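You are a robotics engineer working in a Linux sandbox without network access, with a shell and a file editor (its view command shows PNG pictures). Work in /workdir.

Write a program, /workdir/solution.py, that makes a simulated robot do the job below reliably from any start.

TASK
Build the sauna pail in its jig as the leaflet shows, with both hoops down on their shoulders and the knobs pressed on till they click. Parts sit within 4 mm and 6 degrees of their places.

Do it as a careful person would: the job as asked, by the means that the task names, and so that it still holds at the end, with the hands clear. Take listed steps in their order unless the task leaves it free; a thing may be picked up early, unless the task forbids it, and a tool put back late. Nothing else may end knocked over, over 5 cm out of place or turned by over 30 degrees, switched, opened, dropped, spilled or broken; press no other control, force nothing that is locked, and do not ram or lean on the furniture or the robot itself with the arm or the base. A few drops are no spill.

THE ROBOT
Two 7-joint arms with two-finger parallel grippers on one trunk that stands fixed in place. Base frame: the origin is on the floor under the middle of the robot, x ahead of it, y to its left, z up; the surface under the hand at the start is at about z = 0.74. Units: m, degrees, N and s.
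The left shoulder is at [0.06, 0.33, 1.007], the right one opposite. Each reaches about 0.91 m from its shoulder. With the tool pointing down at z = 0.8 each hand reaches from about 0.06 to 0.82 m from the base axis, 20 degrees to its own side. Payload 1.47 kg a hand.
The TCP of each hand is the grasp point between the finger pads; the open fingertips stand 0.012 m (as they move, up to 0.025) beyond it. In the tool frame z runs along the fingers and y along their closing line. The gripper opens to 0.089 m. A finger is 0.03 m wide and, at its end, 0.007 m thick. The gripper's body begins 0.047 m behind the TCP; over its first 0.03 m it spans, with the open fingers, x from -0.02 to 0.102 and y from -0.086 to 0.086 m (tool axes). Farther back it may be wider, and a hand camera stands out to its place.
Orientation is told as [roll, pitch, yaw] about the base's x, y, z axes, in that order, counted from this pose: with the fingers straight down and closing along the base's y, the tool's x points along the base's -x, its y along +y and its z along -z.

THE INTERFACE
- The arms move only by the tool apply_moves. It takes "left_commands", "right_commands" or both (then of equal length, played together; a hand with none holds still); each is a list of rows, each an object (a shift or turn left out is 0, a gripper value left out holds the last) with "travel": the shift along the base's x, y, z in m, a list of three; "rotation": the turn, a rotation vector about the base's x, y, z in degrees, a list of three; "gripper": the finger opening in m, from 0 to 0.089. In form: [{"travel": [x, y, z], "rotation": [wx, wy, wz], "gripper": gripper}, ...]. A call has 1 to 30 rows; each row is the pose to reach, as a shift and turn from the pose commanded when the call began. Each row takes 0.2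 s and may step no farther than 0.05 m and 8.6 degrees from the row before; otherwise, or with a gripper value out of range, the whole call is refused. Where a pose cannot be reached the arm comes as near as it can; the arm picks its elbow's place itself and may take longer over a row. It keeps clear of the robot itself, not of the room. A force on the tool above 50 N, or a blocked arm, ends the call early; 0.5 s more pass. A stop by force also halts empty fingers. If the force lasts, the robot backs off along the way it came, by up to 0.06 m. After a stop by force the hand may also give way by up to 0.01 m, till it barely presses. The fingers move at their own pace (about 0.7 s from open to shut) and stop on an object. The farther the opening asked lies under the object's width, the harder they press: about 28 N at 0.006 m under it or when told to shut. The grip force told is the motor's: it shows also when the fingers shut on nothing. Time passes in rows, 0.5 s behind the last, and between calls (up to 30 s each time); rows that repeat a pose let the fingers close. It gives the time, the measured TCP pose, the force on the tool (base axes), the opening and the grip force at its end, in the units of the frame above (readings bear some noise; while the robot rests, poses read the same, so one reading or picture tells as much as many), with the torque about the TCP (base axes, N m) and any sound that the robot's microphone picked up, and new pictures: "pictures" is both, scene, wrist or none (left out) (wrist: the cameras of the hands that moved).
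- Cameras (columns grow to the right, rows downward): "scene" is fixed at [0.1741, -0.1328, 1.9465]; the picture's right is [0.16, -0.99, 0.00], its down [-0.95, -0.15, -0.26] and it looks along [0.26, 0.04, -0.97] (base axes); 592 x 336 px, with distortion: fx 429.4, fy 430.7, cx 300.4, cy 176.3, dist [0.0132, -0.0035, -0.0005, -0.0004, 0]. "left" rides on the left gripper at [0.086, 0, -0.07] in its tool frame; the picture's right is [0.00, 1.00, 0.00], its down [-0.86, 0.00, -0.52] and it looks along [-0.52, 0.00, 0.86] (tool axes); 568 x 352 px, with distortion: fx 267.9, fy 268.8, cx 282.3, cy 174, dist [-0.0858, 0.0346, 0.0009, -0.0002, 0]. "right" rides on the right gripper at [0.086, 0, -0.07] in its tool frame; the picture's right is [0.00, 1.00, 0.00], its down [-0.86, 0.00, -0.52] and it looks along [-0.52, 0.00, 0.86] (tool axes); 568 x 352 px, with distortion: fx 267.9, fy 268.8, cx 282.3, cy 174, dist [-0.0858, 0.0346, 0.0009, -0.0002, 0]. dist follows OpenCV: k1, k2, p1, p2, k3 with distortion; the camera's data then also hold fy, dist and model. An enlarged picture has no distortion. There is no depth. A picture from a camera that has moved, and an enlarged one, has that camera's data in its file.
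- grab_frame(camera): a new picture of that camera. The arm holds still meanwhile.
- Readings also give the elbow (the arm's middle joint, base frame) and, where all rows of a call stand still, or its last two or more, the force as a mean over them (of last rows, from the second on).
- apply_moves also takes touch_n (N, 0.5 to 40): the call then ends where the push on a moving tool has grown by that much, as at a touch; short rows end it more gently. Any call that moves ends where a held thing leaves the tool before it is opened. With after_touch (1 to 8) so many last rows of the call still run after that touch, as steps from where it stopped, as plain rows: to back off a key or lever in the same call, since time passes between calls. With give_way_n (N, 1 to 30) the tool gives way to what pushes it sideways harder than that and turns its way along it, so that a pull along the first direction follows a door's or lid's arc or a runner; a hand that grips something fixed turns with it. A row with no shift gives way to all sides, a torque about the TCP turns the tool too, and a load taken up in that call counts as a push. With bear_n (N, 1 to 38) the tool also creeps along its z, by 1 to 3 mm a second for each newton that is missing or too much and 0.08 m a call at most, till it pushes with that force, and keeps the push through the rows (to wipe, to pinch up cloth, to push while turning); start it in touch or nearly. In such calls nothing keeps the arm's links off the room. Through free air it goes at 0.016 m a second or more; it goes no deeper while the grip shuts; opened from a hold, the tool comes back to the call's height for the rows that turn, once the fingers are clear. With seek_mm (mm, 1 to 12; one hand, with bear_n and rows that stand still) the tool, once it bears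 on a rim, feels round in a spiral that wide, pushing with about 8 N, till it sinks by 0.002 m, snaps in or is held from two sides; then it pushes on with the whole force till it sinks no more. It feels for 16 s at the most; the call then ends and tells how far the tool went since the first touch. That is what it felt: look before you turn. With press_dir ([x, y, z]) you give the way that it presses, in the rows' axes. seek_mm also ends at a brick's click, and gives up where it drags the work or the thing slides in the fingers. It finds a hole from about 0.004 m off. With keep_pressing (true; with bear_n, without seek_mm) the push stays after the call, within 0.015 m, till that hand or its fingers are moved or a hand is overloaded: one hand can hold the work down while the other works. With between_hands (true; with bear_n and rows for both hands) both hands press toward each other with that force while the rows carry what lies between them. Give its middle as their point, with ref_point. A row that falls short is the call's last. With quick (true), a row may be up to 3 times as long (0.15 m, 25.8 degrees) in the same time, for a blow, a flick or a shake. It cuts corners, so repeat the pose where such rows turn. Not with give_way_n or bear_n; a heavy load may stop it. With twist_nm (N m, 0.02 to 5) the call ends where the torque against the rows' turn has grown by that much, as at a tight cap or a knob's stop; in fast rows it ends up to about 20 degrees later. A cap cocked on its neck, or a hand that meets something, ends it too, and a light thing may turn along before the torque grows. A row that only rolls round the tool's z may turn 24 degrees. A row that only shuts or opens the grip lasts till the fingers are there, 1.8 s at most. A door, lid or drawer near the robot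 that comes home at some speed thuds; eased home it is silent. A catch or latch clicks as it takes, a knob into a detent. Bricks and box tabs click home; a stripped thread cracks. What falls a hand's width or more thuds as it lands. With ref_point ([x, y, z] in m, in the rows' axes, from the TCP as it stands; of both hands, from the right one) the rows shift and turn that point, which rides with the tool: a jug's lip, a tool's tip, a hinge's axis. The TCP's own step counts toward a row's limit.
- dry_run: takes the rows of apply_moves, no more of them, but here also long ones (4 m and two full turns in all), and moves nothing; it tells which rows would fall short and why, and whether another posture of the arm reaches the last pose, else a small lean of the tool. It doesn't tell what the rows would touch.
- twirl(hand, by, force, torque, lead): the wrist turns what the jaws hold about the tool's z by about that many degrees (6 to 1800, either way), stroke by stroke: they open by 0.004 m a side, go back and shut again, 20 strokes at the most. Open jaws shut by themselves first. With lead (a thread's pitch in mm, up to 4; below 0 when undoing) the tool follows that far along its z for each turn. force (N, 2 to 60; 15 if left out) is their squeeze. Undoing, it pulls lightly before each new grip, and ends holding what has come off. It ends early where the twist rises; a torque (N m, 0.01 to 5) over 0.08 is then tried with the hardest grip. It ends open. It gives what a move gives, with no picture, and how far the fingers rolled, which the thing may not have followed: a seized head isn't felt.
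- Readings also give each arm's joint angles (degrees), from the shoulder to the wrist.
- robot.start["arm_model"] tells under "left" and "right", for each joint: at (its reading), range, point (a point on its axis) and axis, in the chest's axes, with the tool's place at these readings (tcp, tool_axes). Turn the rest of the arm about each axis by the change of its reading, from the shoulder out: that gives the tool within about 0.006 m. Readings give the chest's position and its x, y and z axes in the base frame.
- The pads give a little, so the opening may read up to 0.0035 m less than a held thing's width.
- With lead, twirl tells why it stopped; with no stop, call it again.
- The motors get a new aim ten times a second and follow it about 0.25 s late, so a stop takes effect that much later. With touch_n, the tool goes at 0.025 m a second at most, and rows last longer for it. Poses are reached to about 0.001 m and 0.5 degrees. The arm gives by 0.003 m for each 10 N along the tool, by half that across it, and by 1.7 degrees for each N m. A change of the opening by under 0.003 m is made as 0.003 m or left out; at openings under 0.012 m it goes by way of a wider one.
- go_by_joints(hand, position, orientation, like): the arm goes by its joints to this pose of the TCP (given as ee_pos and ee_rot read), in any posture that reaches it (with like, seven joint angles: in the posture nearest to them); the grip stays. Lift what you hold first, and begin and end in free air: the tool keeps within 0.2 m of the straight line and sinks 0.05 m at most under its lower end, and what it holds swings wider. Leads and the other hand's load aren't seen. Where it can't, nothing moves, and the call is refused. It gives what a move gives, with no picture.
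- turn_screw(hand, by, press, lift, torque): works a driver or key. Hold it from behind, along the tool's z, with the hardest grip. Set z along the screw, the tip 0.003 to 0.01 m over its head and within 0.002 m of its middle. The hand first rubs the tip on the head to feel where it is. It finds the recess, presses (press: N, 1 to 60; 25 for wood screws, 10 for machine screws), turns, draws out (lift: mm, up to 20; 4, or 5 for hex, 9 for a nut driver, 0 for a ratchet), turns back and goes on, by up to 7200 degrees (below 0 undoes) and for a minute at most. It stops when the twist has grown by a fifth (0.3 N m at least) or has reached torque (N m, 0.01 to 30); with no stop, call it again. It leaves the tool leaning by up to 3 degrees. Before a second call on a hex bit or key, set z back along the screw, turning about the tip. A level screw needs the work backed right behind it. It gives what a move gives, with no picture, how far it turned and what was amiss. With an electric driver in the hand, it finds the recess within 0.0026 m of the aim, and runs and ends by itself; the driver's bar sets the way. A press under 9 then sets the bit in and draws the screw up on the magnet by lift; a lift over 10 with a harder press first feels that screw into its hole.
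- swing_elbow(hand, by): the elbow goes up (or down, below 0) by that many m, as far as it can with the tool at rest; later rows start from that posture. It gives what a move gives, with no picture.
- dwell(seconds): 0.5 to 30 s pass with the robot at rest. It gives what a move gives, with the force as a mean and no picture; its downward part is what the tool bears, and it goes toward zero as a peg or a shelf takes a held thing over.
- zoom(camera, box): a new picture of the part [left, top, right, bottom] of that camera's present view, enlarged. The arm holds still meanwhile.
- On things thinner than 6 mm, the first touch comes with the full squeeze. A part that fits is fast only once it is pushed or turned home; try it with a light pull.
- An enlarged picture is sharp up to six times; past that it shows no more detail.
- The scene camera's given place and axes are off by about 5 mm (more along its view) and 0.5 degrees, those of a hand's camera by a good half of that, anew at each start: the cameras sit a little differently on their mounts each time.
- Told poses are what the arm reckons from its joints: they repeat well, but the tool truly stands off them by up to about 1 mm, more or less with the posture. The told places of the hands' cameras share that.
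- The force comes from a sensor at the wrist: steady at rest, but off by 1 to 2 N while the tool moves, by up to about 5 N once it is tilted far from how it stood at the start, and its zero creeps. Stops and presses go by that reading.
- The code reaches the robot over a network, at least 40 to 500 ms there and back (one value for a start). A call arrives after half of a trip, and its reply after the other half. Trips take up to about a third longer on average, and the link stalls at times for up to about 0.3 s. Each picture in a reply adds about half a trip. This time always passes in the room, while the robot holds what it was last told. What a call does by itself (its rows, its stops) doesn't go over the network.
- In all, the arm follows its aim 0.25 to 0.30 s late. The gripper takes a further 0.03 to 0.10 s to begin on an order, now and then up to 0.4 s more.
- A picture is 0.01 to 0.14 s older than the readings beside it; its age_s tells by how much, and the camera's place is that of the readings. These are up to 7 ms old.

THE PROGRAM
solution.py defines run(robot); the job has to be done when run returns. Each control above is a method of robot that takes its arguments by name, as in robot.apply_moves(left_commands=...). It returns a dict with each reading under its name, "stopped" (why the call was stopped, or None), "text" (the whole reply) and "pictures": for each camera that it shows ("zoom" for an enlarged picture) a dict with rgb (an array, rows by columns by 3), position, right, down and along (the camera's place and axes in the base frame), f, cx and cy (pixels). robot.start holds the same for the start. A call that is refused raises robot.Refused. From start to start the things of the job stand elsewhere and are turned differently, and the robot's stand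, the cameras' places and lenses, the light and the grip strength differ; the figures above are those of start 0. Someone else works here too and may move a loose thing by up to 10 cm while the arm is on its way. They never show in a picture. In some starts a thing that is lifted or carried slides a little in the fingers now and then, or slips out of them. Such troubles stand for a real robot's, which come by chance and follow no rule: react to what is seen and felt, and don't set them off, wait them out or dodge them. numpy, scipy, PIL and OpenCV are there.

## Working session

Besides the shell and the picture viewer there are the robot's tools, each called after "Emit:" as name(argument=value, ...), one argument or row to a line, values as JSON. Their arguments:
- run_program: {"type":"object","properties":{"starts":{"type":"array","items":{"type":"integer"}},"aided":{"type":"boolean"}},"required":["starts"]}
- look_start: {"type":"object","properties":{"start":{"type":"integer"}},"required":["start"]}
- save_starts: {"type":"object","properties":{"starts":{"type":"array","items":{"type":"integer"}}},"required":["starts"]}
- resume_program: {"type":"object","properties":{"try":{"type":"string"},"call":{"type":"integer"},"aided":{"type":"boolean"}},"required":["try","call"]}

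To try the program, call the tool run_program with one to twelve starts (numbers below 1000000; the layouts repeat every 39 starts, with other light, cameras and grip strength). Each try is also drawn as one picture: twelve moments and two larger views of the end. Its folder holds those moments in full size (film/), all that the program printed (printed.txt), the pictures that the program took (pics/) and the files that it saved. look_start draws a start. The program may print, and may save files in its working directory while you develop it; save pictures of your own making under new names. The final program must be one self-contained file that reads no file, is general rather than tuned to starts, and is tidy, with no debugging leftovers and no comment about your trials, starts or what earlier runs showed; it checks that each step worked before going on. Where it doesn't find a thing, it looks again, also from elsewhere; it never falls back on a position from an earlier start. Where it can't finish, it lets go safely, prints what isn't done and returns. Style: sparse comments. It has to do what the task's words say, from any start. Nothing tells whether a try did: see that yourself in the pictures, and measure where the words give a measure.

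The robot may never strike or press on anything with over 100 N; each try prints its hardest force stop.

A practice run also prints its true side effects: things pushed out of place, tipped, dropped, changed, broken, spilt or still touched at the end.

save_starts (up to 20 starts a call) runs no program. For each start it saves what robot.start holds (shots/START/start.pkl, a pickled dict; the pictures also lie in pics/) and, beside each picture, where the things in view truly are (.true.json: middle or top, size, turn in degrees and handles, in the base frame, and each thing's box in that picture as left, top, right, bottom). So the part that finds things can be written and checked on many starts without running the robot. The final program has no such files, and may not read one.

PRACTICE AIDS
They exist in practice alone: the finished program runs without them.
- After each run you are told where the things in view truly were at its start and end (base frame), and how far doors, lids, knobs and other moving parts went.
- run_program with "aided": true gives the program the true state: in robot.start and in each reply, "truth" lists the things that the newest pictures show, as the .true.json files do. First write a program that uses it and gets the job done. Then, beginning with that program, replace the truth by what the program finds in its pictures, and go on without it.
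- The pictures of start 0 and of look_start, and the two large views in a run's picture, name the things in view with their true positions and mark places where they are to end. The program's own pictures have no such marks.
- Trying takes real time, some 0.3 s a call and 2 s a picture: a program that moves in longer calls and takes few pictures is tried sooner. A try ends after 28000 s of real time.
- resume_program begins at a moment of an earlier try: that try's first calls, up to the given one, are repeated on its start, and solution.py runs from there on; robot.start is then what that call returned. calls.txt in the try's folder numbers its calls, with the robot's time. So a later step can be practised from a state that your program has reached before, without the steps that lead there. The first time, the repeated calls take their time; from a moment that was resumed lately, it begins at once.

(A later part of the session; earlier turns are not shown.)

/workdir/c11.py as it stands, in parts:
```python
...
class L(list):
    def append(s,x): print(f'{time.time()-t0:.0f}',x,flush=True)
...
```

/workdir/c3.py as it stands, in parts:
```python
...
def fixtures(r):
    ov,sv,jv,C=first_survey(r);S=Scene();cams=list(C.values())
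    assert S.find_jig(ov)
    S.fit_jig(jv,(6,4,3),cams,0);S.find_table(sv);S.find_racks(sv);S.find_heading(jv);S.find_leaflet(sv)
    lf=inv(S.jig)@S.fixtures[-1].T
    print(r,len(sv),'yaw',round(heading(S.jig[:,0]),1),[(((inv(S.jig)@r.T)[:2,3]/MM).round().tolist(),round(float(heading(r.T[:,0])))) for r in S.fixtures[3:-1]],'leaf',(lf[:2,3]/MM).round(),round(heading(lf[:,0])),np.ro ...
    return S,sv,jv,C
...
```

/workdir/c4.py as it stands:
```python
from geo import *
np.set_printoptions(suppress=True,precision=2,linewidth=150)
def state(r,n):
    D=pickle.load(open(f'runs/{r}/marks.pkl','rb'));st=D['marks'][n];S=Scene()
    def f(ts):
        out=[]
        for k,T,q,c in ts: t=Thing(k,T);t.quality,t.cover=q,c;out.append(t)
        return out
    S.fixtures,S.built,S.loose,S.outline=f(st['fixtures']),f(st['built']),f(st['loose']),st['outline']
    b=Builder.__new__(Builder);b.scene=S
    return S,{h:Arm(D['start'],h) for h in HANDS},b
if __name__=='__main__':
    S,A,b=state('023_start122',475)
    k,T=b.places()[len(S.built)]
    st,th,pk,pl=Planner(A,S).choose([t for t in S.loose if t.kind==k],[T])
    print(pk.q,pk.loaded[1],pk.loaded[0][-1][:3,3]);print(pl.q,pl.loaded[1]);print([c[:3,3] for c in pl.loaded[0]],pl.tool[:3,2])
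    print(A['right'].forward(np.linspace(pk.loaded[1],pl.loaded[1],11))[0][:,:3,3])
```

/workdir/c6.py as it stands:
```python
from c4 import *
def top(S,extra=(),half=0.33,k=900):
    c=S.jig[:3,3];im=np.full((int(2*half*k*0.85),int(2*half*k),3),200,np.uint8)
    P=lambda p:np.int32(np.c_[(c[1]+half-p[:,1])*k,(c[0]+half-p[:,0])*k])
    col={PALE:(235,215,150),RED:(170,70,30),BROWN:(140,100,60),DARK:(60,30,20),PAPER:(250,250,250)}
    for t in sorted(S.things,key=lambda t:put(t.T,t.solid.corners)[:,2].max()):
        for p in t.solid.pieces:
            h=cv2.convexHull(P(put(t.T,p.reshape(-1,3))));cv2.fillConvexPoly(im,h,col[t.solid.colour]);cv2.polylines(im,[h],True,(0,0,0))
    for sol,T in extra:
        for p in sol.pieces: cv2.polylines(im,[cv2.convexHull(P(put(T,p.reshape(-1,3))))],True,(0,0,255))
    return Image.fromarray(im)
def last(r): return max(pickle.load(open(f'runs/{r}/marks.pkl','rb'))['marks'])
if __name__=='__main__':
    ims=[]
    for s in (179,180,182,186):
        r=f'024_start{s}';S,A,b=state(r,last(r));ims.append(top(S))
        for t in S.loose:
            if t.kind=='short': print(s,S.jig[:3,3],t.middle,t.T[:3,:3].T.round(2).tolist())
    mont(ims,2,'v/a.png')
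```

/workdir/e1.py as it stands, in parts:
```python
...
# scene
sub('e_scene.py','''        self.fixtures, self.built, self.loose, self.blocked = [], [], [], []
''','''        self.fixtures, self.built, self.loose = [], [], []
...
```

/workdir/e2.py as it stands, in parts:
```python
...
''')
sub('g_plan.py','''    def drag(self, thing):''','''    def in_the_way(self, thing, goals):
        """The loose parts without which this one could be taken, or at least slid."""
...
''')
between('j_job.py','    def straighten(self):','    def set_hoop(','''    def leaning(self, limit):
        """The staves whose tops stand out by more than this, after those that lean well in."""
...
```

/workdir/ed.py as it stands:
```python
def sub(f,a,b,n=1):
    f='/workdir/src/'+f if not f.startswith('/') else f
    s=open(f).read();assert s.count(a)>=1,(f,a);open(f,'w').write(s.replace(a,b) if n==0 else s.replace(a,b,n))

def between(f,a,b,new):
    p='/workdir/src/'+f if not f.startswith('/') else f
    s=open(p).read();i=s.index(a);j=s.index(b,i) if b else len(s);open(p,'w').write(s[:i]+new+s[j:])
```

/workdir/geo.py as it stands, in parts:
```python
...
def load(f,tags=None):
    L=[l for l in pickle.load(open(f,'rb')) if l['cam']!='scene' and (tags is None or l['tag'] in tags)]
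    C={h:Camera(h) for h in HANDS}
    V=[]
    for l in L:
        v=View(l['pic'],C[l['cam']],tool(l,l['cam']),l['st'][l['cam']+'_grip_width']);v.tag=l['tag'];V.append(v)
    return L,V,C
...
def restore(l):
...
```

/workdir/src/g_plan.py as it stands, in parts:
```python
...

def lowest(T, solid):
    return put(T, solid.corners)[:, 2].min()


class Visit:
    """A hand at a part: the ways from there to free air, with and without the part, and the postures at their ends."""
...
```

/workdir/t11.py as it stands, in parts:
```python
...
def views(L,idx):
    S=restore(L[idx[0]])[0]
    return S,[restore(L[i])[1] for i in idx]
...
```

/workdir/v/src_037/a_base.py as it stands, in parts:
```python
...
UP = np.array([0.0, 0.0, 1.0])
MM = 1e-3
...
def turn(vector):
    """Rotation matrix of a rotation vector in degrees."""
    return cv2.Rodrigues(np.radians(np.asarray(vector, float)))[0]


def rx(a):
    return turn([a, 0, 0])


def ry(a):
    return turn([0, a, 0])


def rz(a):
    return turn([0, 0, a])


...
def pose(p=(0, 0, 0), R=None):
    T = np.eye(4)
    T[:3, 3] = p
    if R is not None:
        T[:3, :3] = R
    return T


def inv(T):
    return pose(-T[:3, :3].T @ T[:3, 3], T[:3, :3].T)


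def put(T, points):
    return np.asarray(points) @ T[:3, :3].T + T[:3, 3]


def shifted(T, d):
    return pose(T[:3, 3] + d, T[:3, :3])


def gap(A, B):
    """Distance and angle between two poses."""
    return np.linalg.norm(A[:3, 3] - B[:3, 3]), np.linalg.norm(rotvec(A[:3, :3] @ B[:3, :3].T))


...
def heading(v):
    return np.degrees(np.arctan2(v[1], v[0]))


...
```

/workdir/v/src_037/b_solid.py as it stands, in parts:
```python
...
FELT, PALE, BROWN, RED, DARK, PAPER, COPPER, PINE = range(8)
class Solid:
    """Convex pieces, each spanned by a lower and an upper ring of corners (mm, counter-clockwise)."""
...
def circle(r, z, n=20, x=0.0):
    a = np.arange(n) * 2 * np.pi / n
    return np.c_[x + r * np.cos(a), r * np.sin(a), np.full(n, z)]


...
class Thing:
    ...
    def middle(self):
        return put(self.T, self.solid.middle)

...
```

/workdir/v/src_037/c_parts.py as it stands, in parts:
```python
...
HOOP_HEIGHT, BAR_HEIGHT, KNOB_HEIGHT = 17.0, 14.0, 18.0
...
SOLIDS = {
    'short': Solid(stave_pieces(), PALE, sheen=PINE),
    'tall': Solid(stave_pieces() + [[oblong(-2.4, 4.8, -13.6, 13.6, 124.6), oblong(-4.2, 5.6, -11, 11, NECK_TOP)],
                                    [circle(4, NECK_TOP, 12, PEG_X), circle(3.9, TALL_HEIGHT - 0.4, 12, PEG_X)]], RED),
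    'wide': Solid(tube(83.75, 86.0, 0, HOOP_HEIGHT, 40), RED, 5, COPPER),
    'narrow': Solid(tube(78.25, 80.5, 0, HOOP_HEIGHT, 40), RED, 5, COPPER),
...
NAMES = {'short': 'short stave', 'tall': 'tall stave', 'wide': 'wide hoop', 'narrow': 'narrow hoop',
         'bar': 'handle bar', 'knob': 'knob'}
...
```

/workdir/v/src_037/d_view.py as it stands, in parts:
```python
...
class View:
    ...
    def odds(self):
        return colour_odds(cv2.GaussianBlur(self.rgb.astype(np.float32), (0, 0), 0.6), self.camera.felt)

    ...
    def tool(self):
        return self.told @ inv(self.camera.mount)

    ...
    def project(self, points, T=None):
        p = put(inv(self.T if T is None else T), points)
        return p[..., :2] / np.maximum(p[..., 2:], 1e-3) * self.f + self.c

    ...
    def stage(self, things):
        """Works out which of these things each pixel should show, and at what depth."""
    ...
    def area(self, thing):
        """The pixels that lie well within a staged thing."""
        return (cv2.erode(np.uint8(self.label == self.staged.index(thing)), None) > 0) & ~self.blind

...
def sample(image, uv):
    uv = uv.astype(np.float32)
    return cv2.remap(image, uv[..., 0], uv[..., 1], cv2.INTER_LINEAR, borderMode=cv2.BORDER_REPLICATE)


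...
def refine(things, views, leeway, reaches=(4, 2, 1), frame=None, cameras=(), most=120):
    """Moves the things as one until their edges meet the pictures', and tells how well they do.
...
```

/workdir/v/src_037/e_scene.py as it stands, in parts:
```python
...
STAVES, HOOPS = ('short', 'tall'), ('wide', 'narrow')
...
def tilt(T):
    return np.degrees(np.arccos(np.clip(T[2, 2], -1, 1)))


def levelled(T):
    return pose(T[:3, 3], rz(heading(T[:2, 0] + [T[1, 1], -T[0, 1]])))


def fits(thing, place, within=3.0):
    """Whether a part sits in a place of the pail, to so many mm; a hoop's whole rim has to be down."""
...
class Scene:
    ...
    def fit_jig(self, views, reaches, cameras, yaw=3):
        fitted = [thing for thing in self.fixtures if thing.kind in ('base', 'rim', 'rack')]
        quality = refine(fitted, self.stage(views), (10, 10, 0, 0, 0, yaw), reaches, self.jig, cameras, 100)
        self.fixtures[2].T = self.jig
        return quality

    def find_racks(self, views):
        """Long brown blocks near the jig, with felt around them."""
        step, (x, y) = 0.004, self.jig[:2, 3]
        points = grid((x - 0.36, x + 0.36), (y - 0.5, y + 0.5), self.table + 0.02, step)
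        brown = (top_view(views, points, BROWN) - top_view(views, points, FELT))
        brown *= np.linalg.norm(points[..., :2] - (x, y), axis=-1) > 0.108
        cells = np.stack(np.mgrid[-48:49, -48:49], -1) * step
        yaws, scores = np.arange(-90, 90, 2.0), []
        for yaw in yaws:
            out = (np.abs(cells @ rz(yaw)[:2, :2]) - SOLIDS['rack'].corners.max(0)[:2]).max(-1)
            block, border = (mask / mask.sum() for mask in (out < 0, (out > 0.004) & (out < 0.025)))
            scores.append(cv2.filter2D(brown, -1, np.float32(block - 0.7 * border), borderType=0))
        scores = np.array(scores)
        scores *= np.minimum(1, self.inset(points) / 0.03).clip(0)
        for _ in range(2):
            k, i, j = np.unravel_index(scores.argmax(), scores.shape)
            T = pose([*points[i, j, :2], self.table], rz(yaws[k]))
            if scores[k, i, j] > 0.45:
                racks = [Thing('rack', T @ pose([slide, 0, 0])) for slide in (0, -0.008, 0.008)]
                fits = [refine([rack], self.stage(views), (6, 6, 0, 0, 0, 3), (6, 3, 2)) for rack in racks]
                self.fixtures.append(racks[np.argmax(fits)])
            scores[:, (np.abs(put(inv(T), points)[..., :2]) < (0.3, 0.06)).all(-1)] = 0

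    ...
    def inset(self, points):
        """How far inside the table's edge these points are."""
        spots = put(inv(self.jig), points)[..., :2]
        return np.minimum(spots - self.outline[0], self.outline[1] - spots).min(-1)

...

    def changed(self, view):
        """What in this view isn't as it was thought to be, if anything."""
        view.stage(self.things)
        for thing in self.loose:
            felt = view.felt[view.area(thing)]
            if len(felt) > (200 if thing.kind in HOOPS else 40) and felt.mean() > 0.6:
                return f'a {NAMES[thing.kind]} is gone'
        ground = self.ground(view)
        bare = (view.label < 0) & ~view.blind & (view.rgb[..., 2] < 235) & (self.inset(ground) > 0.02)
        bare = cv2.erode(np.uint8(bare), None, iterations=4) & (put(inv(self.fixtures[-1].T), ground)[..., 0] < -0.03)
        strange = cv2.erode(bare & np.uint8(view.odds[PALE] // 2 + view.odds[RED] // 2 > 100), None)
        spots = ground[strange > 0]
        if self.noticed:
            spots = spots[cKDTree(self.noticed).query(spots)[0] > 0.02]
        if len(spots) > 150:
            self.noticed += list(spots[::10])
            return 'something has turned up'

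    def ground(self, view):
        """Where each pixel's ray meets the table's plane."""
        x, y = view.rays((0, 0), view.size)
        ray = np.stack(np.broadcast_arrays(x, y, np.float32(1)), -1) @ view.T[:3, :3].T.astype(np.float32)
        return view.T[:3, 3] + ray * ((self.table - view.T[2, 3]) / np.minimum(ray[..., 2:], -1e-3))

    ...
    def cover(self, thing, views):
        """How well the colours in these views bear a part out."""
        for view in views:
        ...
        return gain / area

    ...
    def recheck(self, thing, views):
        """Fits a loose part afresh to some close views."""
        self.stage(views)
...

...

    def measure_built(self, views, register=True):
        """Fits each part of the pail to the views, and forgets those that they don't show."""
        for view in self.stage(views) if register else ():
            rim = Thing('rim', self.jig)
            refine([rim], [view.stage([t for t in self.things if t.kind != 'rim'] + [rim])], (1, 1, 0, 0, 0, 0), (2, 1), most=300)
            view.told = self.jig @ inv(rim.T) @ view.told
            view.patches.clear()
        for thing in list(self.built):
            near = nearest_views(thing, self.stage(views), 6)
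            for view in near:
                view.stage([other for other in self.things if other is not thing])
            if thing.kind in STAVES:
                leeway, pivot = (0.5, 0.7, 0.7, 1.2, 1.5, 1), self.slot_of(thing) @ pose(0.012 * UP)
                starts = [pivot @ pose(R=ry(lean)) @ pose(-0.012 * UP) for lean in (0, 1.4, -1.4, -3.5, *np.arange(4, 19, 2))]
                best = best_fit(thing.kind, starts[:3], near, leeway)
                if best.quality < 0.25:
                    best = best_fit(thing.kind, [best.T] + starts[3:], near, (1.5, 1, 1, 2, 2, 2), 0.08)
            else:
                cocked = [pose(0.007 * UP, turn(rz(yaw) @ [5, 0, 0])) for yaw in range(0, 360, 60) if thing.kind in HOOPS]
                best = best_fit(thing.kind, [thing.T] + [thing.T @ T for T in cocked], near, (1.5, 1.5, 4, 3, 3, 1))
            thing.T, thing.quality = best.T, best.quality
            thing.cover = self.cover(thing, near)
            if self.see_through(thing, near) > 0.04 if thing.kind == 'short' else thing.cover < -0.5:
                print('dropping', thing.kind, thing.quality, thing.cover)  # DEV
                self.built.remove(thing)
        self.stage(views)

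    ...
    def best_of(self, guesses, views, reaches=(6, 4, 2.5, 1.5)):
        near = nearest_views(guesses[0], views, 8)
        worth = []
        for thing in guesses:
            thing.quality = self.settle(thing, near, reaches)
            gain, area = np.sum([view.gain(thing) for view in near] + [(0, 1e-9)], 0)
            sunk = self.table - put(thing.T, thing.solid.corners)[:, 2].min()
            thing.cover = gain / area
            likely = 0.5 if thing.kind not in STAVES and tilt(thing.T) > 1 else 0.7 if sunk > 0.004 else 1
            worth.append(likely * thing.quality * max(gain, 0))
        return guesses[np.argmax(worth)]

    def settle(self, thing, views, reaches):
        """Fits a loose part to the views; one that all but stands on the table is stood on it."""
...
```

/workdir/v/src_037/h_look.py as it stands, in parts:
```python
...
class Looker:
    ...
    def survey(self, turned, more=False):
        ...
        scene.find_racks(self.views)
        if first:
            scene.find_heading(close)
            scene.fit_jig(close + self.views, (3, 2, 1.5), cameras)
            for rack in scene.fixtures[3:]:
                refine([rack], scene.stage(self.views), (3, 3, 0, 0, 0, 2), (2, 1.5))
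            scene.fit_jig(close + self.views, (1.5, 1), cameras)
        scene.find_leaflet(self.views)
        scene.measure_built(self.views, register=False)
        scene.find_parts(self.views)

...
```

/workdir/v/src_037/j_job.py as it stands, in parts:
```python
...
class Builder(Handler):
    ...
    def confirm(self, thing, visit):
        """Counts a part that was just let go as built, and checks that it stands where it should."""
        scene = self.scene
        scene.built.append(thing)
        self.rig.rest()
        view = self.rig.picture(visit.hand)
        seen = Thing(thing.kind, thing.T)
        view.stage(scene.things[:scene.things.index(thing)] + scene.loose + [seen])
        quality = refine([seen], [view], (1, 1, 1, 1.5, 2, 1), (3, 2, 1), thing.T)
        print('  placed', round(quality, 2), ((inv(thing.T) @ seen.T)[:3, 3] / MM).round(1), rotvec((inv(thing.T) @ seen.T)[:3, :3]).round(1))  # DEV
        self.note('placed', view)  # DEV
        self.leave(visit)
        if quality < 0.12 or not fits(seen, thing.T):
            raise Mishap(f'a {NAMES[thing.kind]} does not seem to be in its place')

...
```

View /workdir/v/a.png

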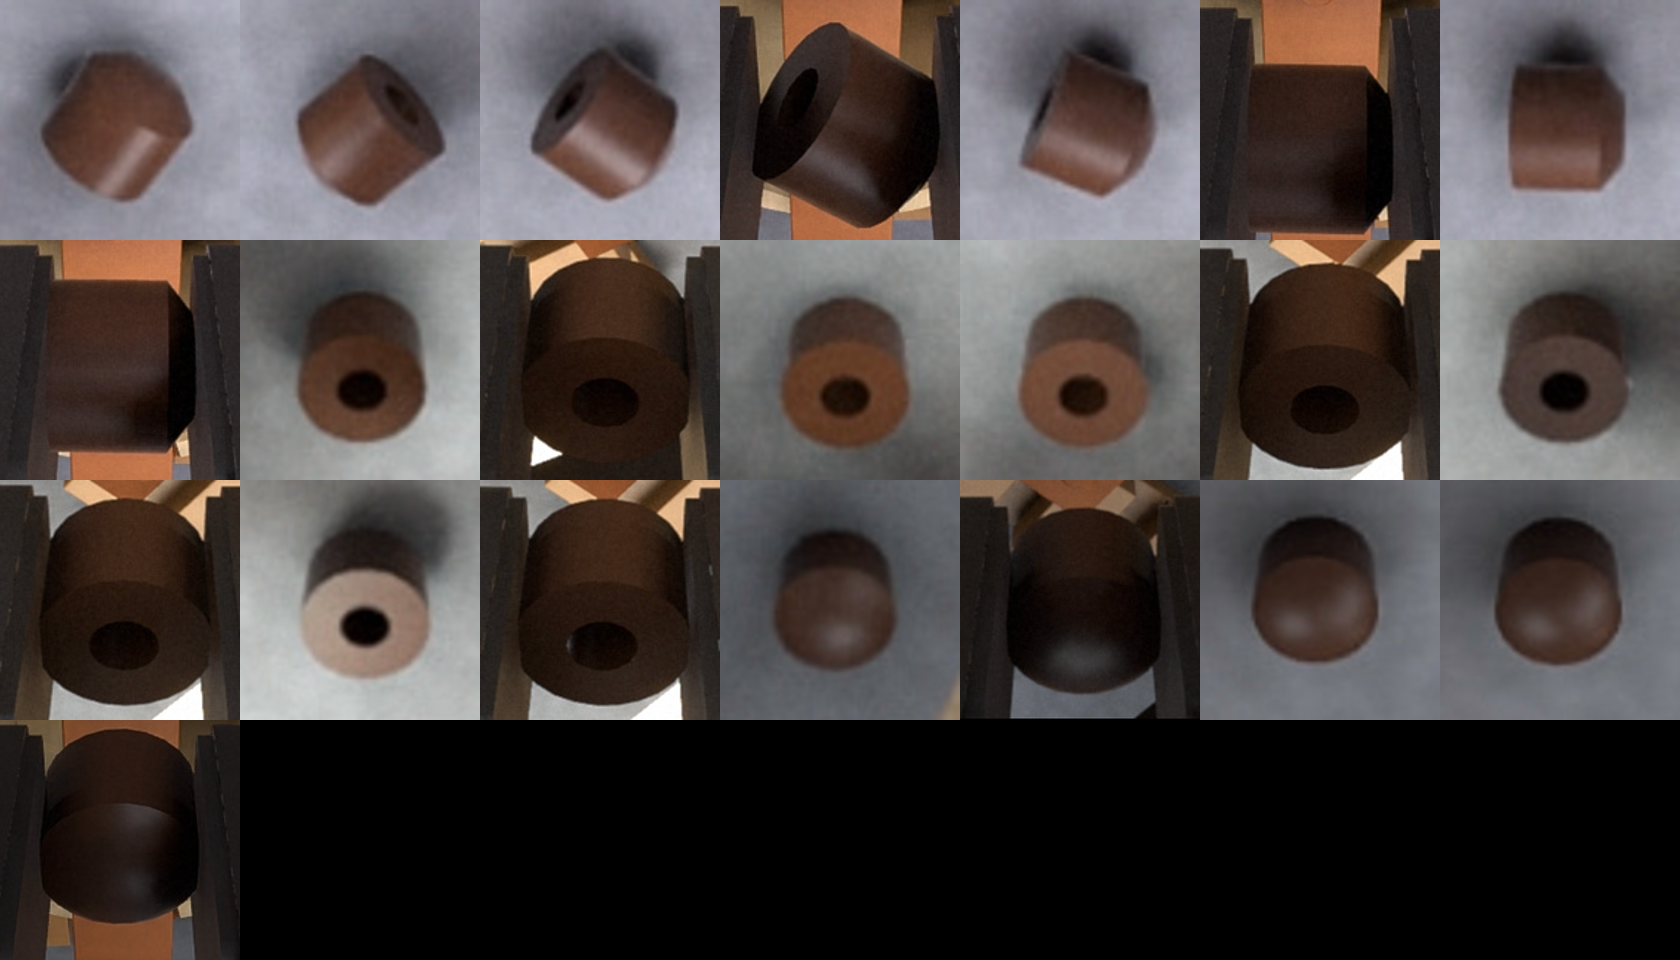

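```bash
cd /workdir && export OMP_NUM_THREADS=1; cat > t17.py <<'E'
from c6 import *
if len(sys.argv)>1 and sys.argv[1]=='h':
    SOLIDS['knob']=Solid([[circle(11, 0), circle(11, 15)], [circle(11, 15), circle(5, KNOB_HEIGHT)],[circle(4.2,-0.4),circle(4.2,0)]], DARK, 2.5)
def cases():
    if os.path.exists('v/knobs.pkl'): return pickle.load(open('v/knobs.pkl','rb'))
    out=[]
    for r in ['038_start273','038_start279','038_start280','038_start277']+[f'037_start{s}' for s in (274,298,299,275,278,283,284)]:
        L=[l for l in log(r) if 'pic' in l and l['state']]
        for a,l in zip(L,L[1:]):
            ks=[x for x in l['state']['loose'] if x[0]=='knob' and np.linalg.norm(x[1][:3,3]-tool(l,l['cam'])[:3,3])<0.09]
            if ks and not l['state']['held'] and len(l['state']['built'])>15: out.append((r,a,l))
    pickle.dump(out,open('v/knobs.pkl','wb'));return out
for r,a,l in cases():
    S,v,_=restore(l);_,v0,_=restore(a);V=[v0,v]
    t=min((t for t in S.loose if t.kind=='knob'),key=lambda t:np.linalg.norm(t.middle-v.tool[:3,3]))
    for w in V: w.stage([x for x in S.things if x is not t])
    res=[];t0=time.time()
    for R in [np.eye(3),rx(180)]+[rz(y)@ry(90) for y in range(0,360,30)]:
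        T=pose(t.middle-R@t.solid.middle,R);T=shifted(T,(S.table-lowest(T,t.solid))*UP)
        g=Thing('knob',T);res.append(refine([g],V,(5,5,0.5,0,0,12),(3,2,1,0.6)))
    print(r,l['n'],'up %.2f down %.2f side %.2f'%(res[0],res[1],max(res[2:])),'UDS'[min(2,np.argmax(res))],np.round(sorted(res[2:])[-4:],2),round(time.time()-t0,1))
E
python t17.py > v/o1.txt; python t17.py h > v/o2.txt; paste v/o1.txt v/o2.txt | cut -c1-170; grep -n "dropping\|surplus" runs/038_start277/dev.txt | cut -c1-150;  python - <<'E'
from c6 import *
D=pickle.load(open('runs/038_start277/marks.pkl','rb'))
for n,st in D['marks'].items():
    print(n,[(k,T[:3,3].round(3).tolist(),round(tilt(T),1),round(q,2)) for k,T,q,c in st['built'] if k in HOOPS]) if n>700 else 0
E
```

```text
038_start273 942 up 0.65 down 0.66 side 0.46 D [0.38 0.4  0.44 0.46] 0.3	038_start273 942 up 0.68 down 0.57 side 0.44 U [0.38 0.39 0.41 0.44] 0.3
038_start273 1009 up 0.65 down 0.61 side 0.46 U [0.37 0.39 0.39 0.46] 0.1	038_start273 1009 up 0.65 down 0.50 side 0.44 U [0.36 0.36 0.41 0.44] 0.1
038_start273 1052 up 0.69 down 0.68 side 0.48 U [0.4  0.4  0.48 0.48] 0.1	038_start273 1052 up 0.69 down 0.54 side 0.46 U [0.38 0.4  0.45 0.46] 0.1
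038_start273 1117 up 0.31 down 0.36 side 0.56 S [0.47 0.49 0.52 0.56] 0.1	038_start273 1117 up 0.32 down 0.31 side 0.56 S [0.42 0.42 0.52 0.56] 0.1
038_start273 1182 up 0.32 down 0.35 side 0.58 S [0.42 0.46 0.54 0.58] 0.1	038_start273 1182 up 0.34 down 0.28 side 0.54 S [0.41 0.46 0.53 0.54] 0.2
038_start273 1247 up 0.33 down 0.34 side 0.58 S [0.43 0.43 0.5  0.58] 0.2	038_start273 1247 up 0.33 down 0.29 side 0.54 S [0.37 0.42 0.5  0.54] 0.1
038_start273 1379 up 0.37 down 0.37 side 0.50 S [0.39 0.41 0.49 0.5 ] 0.1	038_start273 1379 up 0.37 down 0.30 side 0.48 S [0.38 0.41 0.47 0.48] 0.1
038_start273 1456 up 0.42 down 0.29 side 0.53 S [0.42 0.44 0.52 0.53] 0.1	038_start273 1456 up 0.41 down 0.24 side 0.54 S [0.44 0.44 0.52 0.54] 0.1
038_start279 1040 up 0.59 down 0.55 side 0.38 U [0.3  0.31 0.32 0.38] 0.1	038_start279 1040 up 0.59 down 0.44 side 0.32 U [0.29 0.29 0.3  0.32] 0.1
038_start279 1107 up 0.47 down 0.56 side 0.36 D [0.32 0.34 0.35 0.36] 0.1	038_start279 1107 up 0.48 down 0.52 side 0.33 D [0.31 0.32 0.33 0.33] 0.1
038_start279 1184 up 0.39 down 0.44 side 0.34 D [0.29 0.29 0.32 0.34] 0.1	038_start279 1184 up 0.39 down 0.38 side 0.33 U [0.29 0.29 0.3  0.33] 0.1
038_start279 1249 up 0.50 down 0.58 side 0.38 D [0.33 0.33 0.35 0.38] 0.1	038_start279 1249 up 0.52 down 0.49 side 0.35 U [0.33 0.33 0.34 0.35] 0.1
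038_start279 1379 up 0.54 down 0.62 side 0.39 D [0.35 0.39 0.39 0.39] 0.1	038_start279 1379 up 0.55 down 0.58 side 0.38 D [0.34 0.34 0.35 0.38] 0.1
038_start279 1507 up 0.29 down 0.35 side 0.21 D [0.19 0.2  0.21 0.21] 0.2	038_start279 1507 up 0.30 down 0.34 side 0.20 D [0.19 0.2  0.2  0.2 ] 0.1
038_start280 893 up 0.56 down 0.50 side 0.43 U [0.34 0.36 0.36 0.43] 0.1	038_start280 893 up 0.56 down 0.41 side 0.41 U [0.3  0.33 0.36 0.41] 0.1
038_start280 958 up 0.69 down 0.66 side 0.47 U [0.37 0.38 0.42 0.47] 0.1	038_start280 958 up 0.69 down 0.53 side 0.44 U [0.37 0.37 0.41 0.44] 0.1
038_start280 1004 up 0.74 down 0.63 side 0.42 U [0.37 0.39 0.41 0.42] 0.1	038_start280 1004 up 0.72 down 0.51 side 0.43 U [0.34 0.35 0.37 0.43] 0.2
038_start280 1069 up 0.73 down 0.65 side 0.40 U [0.37 0.37 0.39 0.4 ] 0.1	038_start280 1069 up 0.74 down 0.52 side 0.37 U [0.32 0.35 0.36 0.37] 0.1
038_start277 969 up 0.74 down 0.73 side 0.49 U [0.41 0.41 0.43 0.49] 0.1	038_start277 969 up 0.73 down 0.59 side 0.48 U [0.37 0.4  0.41 0.48] 0.2
038_start277 1036 up 0.69 down 0.73 side 0.51 D [0.4  0.4  0.41 0.51] 0.1	038_start277 1036 up 0.70 down 0.58 side 0.49 U [0.39 0.4  0.4  0.49] 0.1
038_start277 1078 up 0.70 down 0.72 side 0.44 D [0.4  0.41 0.41 0.44] 0.1	038_start277 1078 up 0.71 down 0.59 side 0.41 U [0.37 0.4  0.41 0.41] 0.2
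037_start274 753 up 0.66 down 0.66 side 0.45 U [0.38 0.38 0.44 0.45] 0.1	037_start274 753 up 0.67 down 0.54 side 0.41 U [0.38 0.38 0.41 0.41] 0.1
037_start274 799 up 0.68 down 0.66 side 0.47 U [0.37 0.38 0.41 0.47] 0.1	037_start274 799 up 0.68 down 0.54 side 0.44 U [0.37 0.38 0.4  0.44] 0.2
037_start298 797 up 0.62 down 0.52 side 0.42 U [0.34 0.35 0.36 0.42] 0.1	037_start298 797 up 0.62 down 0.43 side 0.42 U [0.3  0.32 0.34 0.42] 0.1
037_start298 844 up 0.71 down 0.68 side 0.45 U [0.38 0.39 0.45 0.45] 0.1	037_start298 844 up 0.71 down 0.56 side 0.44 U [0.36 0.36 0.43 0.44] 0.1
037_start299 856 up 0.64 down 0.65 side 0.47 D [0.38 0.4  0.45 0.47] 0.1	037_start299 856 up 0.65 down 0.54 side 0.44 U [0.38 0.4  0.41 0.44] 0.1
037_start299 904 up 0.63 down 0.61 side 0.42 U [0.37 0.37 0.38 0.42] 0.1	037_start299 904 up 0.64 down 0.50 side 0.41 U [0.34 0.37 0.38 0.41] 0.1
037_start275 681 up 0.64 down 0.63 side 0.45 U [0.38 0.38 0.42 0.45] 0.1	037_start275 681 up 0.65 down 0.51 side 0.42 U [0.36 0.38 0.42 0.42] 0.1
037_start275 725 up 0.61 down 0.61 side 0.42 U [0.36 0.36 0.41 0.42] 0.1	037_start275 725 up 0.62 down 0.49 side 0.40 U [0.34 0.37 0.38 0.4 ] 0.1
037_start278 868 up 0.67 down 0.66 side 0.42 U [0.41 0.41 0.41 0.42] 0.1	037_start278 868 up 0.67 down 0.52 side 0.41 U [0.37 0.4  0.41 0.41] 0.2
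037_start278 910 up 0.54 down 0.52 side 0.35 U [0.29 0.29 0.31 0.35] 0.1	037_start278 910 up 0.54 down 0.42 side 0.32 U [0.28 0.29 0.31 0.32] 0.1
037_start283 709 up 0.67 down 0.57 side 0.40 U [0.36 0.37 0.38 0.4 ] 0.1	037_start283 709 up 0.67 down 0.47 side 0.39 U [0.33 0.35 0.36 0.39] 0.1
037_start283 761 up 0.72 down 0.65 side 0.46 U [0.37 0.4  0.43 0.46] 0.1	037_start283 761 up 0.73 down 0.52 side 0.43 U [0.35 0.38 0.41 0.43] 0.1
037_start284 758 up 0.69 down 0.62 side 0.43 U [0.38 0.39 0.4  0.43] 0.1	037_start284 758 up 0.69 down 0.52 side 0.42 U [0.36 0.37 0.38 0.42] 0.1
037_start284 806 up 0.65 down 0.59 side 0.35 U [0.32 0.33 0.35 0.35] 0.1	037_start284 806 up 0.64 down 0.29 side 0.31 U [0.26 0.27 0.3  0.31] 0.1
037_start284 813 up 0.58 down 0.55 side 0.42 U [0.32 0.32 0.33 0.42] 0.2	037_start284 813 up 0.58 down 0.46 side 0.39 U [0.31 0.32 0.32 0.39] 0.2
206:@1381 stock surplus short [ 0.422 -0.359  0.996] 160 0.1921887884437051 0.44549957719821554
703 [('wide', [0.58, -0.03, 0.781], np.float64(0.0), 0.0)]
713 [('wide', [0.58, -0.03, 0.781], np.float64(0.5), np.float64(0.57))]
737 [('wide', [0.58, -0.03, 0.781], np.float64(0.8), np.float64(0.56))]
747 [('wide', [0.58, -0.031, 0.782], np.float64(0.6), np.float64(0.59))]
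761 [('wide', [0.58, -0.031, 0.782], np.float64(0.6), np.float64(0.59))]
811 [('wide', [0.581, -0.03, 0.782], np.float64(1.8), np.float64(0.41))]
821 [('wide', [0.58, -0.03, 0.781], np.float64(0.9), np.float64(0.58))]
846 [('wide', [0.58, -0.03, 0.781], np.float64(0.9), np.float64(0.58))]
849 [('wide', [0.58, -0.03, 0.781], np.float64(0.9), np.float64(0.58)), ('narrow', [0.58, -0.03, 0.845], np.float64(0.0), 0.0)]
859 [('wide', [0.58, -0.031, 0.782], np.float64(0.5), np.float64(0.59)), ('narrow', [0.581, -0.03, 0.846], np.float64(0.2), np.float64(0.62))]
875 [('wide', [0.58, -0.031, 0.782], np.float64(0.5), np.float64(0.59)), ('narrow', [0.581, -0.03, 0.846], np.float64(0.2), np.float64(0.62))]
925 [('wide', [0.581, -0.031, 0.781], np.float64(1.9), np.float64(0.44)), ('narrow', [0.581, -0.03, 0.845], np.float64(0.2), np.float64(0.38))]
962 [('wide', [0.581, -0.031, 0.781], np.float64(1.9), np.float64(0.44)), ('narrow', [0.581, -0.03, 0.845], np.float64(0.2), np.float64(0.38))]
978 [('wide', [0.581, -0.031, 0.781], np.float64(1.9), np.float64(0.44)), ('narrow', [0.581, -0.03, 0.845], np.float64(0.2), np.float64(0.38))]
1029 [('wide', [0.58, -0.03, 0.781], np.float64(0.4), np.float64(0.39)), ('narrow', [0.581, -0.03, 0.845], np.float64(0.4), np.float64(0.42))]
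1057 [('wide', [0.58, -0.03, 0.781], np.float64(0.4), np.float64(0.39)), ('narrow', [0.581, -0.03, 0.845], np.float64(0.4), np.float64(0.42))]
1072 [('wide', [0.58, -0.03, 0.781], np.float64(0.4), np.float64(0.39)), ('narrow', [0.581, -0.03, 0.845], np.float64(0.4), np.float64(0.42))]
1086 [('wide', [0.58, -0.03, 0.781], np.float64(0.4), np.float64(0.39)), ('narrow', [0.581, -0.03, 0.845], np.float64(0.4), np.float64(0.42))]
1185 [('wide', [0.582, -0.03, 0.783], np.float64(4.1), np.float64(0.44)), ('narrow', [0.581, -0.03, 0.846], np.float64(0.5), np.float64(0.49))]
1283 [('wide', [0.582, -0.03, 0.784], np.float64(4.7), np.float64(0.46)), ('narrow', [0.581, -0.03, 0.846], np.float64(0.3), np.float64(0.48))]
1381 [('wide', [0.581, -0.03, 0.783], np.float64(3.6), np.float64(0.43)), ('narrow', [0.581, -0.03, 0.845], np.float64(0.1), np.float64(0.47))]
1479 [('wide', [0.582, -0.03, 0.782], np.float64(3.6), np.float64(0.43)), ('narrow', [0.58, -0.03, 0.846], np.float64(0.7), np.float64(0.49))]
```

```bash
cd /workdir && export OMP_NUM_THREADS=1; python - <<'E'
from ed import sub,between
sub('e_scene.py','''        self.stage(views)
        thing.quality = self.settle(thing, views, (3, 2, 1))
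        thing.cover = self.cover(thing, views)
''','''        self.stage(views)
        if thing.kind == 'knob':
            self.settle_knob(thing, views)
        else:
            thing.quality = self.settle(thing, views, (3, 2, 1))
        thing.cover = self.cover(thing, views)

    def settle_knob(self, knob, views):
        """A knob's outline tells whether it lies on its side, and its dark bore whether it stands on its head."""
        def fitted(R):
            T = pose(knob.middle - R @ knob.solid.middle, R)
            guess = Thing('knob', shifted(T, (lowest(knob.T, knob.solid) - lowest(T, knob.solid)) * UP))
            for view in views:
                view.stage([other for other in self.things if other is not knob] + [guess])
            return refine([guess], views, (5, 5, 1, 0, 0, 12 * (abs(R[2, 2]) < 0.7)), (3, 2, 1, 0.6)), guess.T

        now = fitted(knob.T[:3, :3])
        other = max(map(fitted, [np.eye(3)] + [rz(yaw) @ ry(-90) for yaw in range(0, 360, 30)]), key=lambda fit: fit[0])
        knob.quality, knob.T = other if other[0] > 1.06 * now[0] else now
        if abs(knob.T[2, 2]) > 0.7:
            bore, face = (sample(views[-1].rgb, views[-1].project(knob.middle + circle(r, KNOB_HEIGHT / 2) * MM)[None]).sum(-1)
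                          for r in (1.5, 7.5))
            print('  bore', round(np.median(bore) / np.percentile(face, 25), 2))  # DEV
            if (np.median(bore) < 0.7 * np.percentile(face, 25)) != (knob.T[2, 2] < 0):
                knob.quality, knob.T = fitted(knob.T[:3, :3] @ rx(180))
''')
sub('g_plan.py','''def lowest(T, solid):
    return put(T, solid.corners)[:, 2].min()


''','')
sub('e_scene.py','''def levelled(T):''','''def lowest(T, solid):
    return put(T, solid.corners)[:, 2].min()


def levelled(T):''')
sub('e_scene.py',"sunk = self.table - put(thing.T, thing.solid.corners)[:, 2].min()","sunk = self.table - lowest(thing.T, thing.solid)")
between('e_scene.py','''    def changed(self''','''    def ground(self''','''    def changed(self, view):
        """What in this view isn't as it was thought to be, if anything. Each spot is reported only once."""
        def news(spots, least):
            if self.noticed:
                spots = spots[cKDTree(self.noticed).query(spots)[0] > 0.02]
            self.noticed += list(spots) if len(spots) >= least else []
            return len(spots) >= least

        view.stage(self.things)
        for thing in self.loose:
            felt, hidden = view.felt[view.area(thing)], view.blind[view.label == view.staged.index(thing)].sum()
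            if len(felt) > max(hidden, 200 if thing.kind in HOOPS else 40) and felt.mean() > 0.6 and news(thing.middle[None], 1):
                return f'a {NAMES[thing.kind]} is gone'
        ground = self.ground(view)
        bare = (view.label < 0) & ~view.blind & (view.rgb[..., 2] < 235) & (self.inset(ground) > 0.02)
        bare = cv2.erode(np.uint8(bare), None, iterations=4) & (put(inv(self.fixtures[-1].T), ground)[..., 0] < -0.03)
        strange = cv2.erode(bare & np.uint8(view.odds[PALE] // 2 + view.odds[RED] // 2 > 100), None)
        if news(ground[strange > 0], 150):
            return 'something has turned up'

''')
sub('e_scene.py','''            else:
                cocked = [pose(0.007 * UP, turn(rz(yaw) @ [5, 0, 0])) for yaw in range(0, 360, 60) if thing.kind in HOOPS]
''','''            elif thing.kind in HOOPS and thing.seated and not close:
                best = thing
            else:
                cocked = [pose(0.007 * UP, turn(rz(yaw) @ [5, 0, 0])) for yaw in range(0, 360, 60) if thing.kind in HOOPS]
''')
sub('e_scene.py',"def measure_built(self, views, register=True):","def measure_built(self, views, close=True):")
sub('e_scene.py',"self.stage(views) if register else ():","self.stage(views) if close else ():")
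sub('h_look.py',"register=False","close=False")
sub('j_job.py',"not fits(seen, thing.T):","not fits(seen, thing.T, 4):")
E
cat > t18.py <<'E'
from c6 import *
for r,a,l in pickle.load(open('v/knobs.pkl','rb')):
    S,v,_=restore(l);_,v0,_=restore(a);V=[v0,v]
    t=min((t for t in S.loose if t.kind=='knob'),key=lambda t:np.linalg.norm(t.middle-v.tool[:3,3]));T0=t.T
    import io;o=io.StringIO();t0=time.time()
    with contextlib.redirect_stdout(o): S.recheck(t,V)
    print(r,l['n'],o.getvalue().strip(),'tilt %.0f q %.2f c %.1f z %.1f'%(tilt(t.T),t.quality,t.cover,(lowest(t.T,t.solid)-S.table)/MM),np.round(np.array(gap(T0,t.T))*[1000,1],1),round(heading(t.T[:,2])) if 45<tilt(t.T)<135 else '',round(time.time()-t0,1))
E
python t18.py
```

```text
038_start273 942 bore 1.46 tilt 0 q 0.65 c 2.6 z 0.1 [1.2 0. ]  0.4
038_start273 1009 bore 1.57 tilt 0 q 0.65 c 2.5 z -0.1 [0.8 0. ]  0.2
038_start273 1052 bore 1.07 tilt 0 q 0.67 c 2.7 z 0.1 [1.1 0. ]  0.2
038_start273 1117  tilt 90 q 0.56 c 2.6 z -0.1 [13.2 94.5] -118 0.2
038_start273 1182  tilt 90 q 0.59 c 2.5 z 1.0 [ 14.6 175.5] -118 0.2
038_start273 1247  tilt 90 q 0.57 c 2.4 z -0.1 [ 13.1 172.4] -119 0.2
038_start273 1379  tilt 90 q 0.50 c 2.5 z -0.1 [ 13.  155.7] -110 0.2
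038_start273 1456  tilt 90 q 0.53 c 2.7 z 0.3 [13.5 93.7] -86 0.2
038_start279 1040 bore 1.16 tilt 0 q 0.58 c 2.4 z -0.5 [0.5 0. ]  0.3
038_start279 1107 bore 0.14 tilt 180 q 0.54 c 2.4 z 1.2 [ 18.6 180. ]  0.3
038_start279 1184 bore 0.29 tilt 180 q 0.43 c 2.3 z 1.3 [ 18.8 180. ]  0.3
038_start279 1249 bore 0.27 tilt 180 q 0.57 c 2.5 z 1.3 [ 18.8 180. ]  0.3
038_start279 1379 bore 0.05 tilt 180 q 0.62 c 2.5 z 1.3 [ 18.8 180. ]  0.3
038_start279 1507 bore 0.04 tilt 180 q 0.37 c 1.8 z 1.6 [ 19.1 180. ]  0.2
038_start280 893 bore 1.38 tilt 0 q 0.56 c 2.8 z -0.6 [1.4 0. ]  0.2
038_start280 958 bore 1.61 tilt 0 q 0.68 c 2.7 z -0.4 [1.3 0. ]  0.3
038_start280 1004 bore 1.34 tilt 0 q 0.75 c 2.6 z -1.1 [1.6 0. ]  0.2
038_start280 1069 bore 1.27 tilt 0 q 0.74 c 2.7 z -0.8 [1.3 0. ]  0.2
038_start277 969 bore 1.42 tilt 0 q 0.74 c 2.8 z 0.7 [1. 0.]  0.2
038_start277 1036 bore 1.16 tilt 0 q 0.70 c 2.8 z 0.6 [1.1 0. ]  0.2
038_start277 1078 bore 1.04 tilt 0 q 0.71 c 2.8 z 0.6 [0.8 0. ]  0.2
037_start274 753 bore 1.31 tilt 0 q 0.66 c 2.7 z -0.1 [0.8 0. ]  0.2
037_start274 799 bore 0.99 tilt 0 q 0.65 c 2.7 z -0.2 [0.7 0. ]  0.2
037_start298 797 bore 1.06 tilt 0 q 0.64 c 2.6 z -1.2 [1.6 0. ]  0.3
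037_start298 844 bore 1.6 tilt 0 q 0.70 c 2.6 z -0.0 [0.6 0. ]  0.3
037_start299 856 bore 2.08 tilt 0 q 0.63 c 2.6 z 0.1 [0.4 0. ]  0.2
037_start299 904 bore 1.52 tilt 0 q 0.63 c 2.6 z 0.1 [0.6 0. ]  0.2
037_start275 681 bore 1.48 tilt 0 q 0.65 c 2.6 z 0.6 [0.9 0. ]  0.2
037_start275 725 bore 1.55 tilt 0 q 0.60 c 2.6 z 0.6 [0.9 0. ]  0.2
037_start278 868 bore 1.41 tilt 0 q 0.68 c 2.7 z 0.4 [0.8 0. ]  0.2
037_start278 910 bore 0.98 tilt 0 q 0.54 c 2.7 z 0.5 [0.8 0. ]  0.3
037_start283 709 bore 1.8 tilt 0 q 0.70 c 2.5 z -1.1 [2. 0.]  0.3
037_start283 761 bore 1.07 tilt 0 q 0.73 c 2.6 z -1.0 [1.1 0. ]  0.2
037_start284 758 bore 1.73 tilt 0 q 0.67 c 2.6 z -0.4 [0.6 0. ]  0.3
037_start284 806 bore 1.51 tilt 0 q 0.61 c 2.0 z -1.0 [2.6 0. ]  0.2
037_start284 813 bore 1.52 tilt 0 q 0.56 c 1.8 z -0.5 [0.5 0. ]  0.2
```

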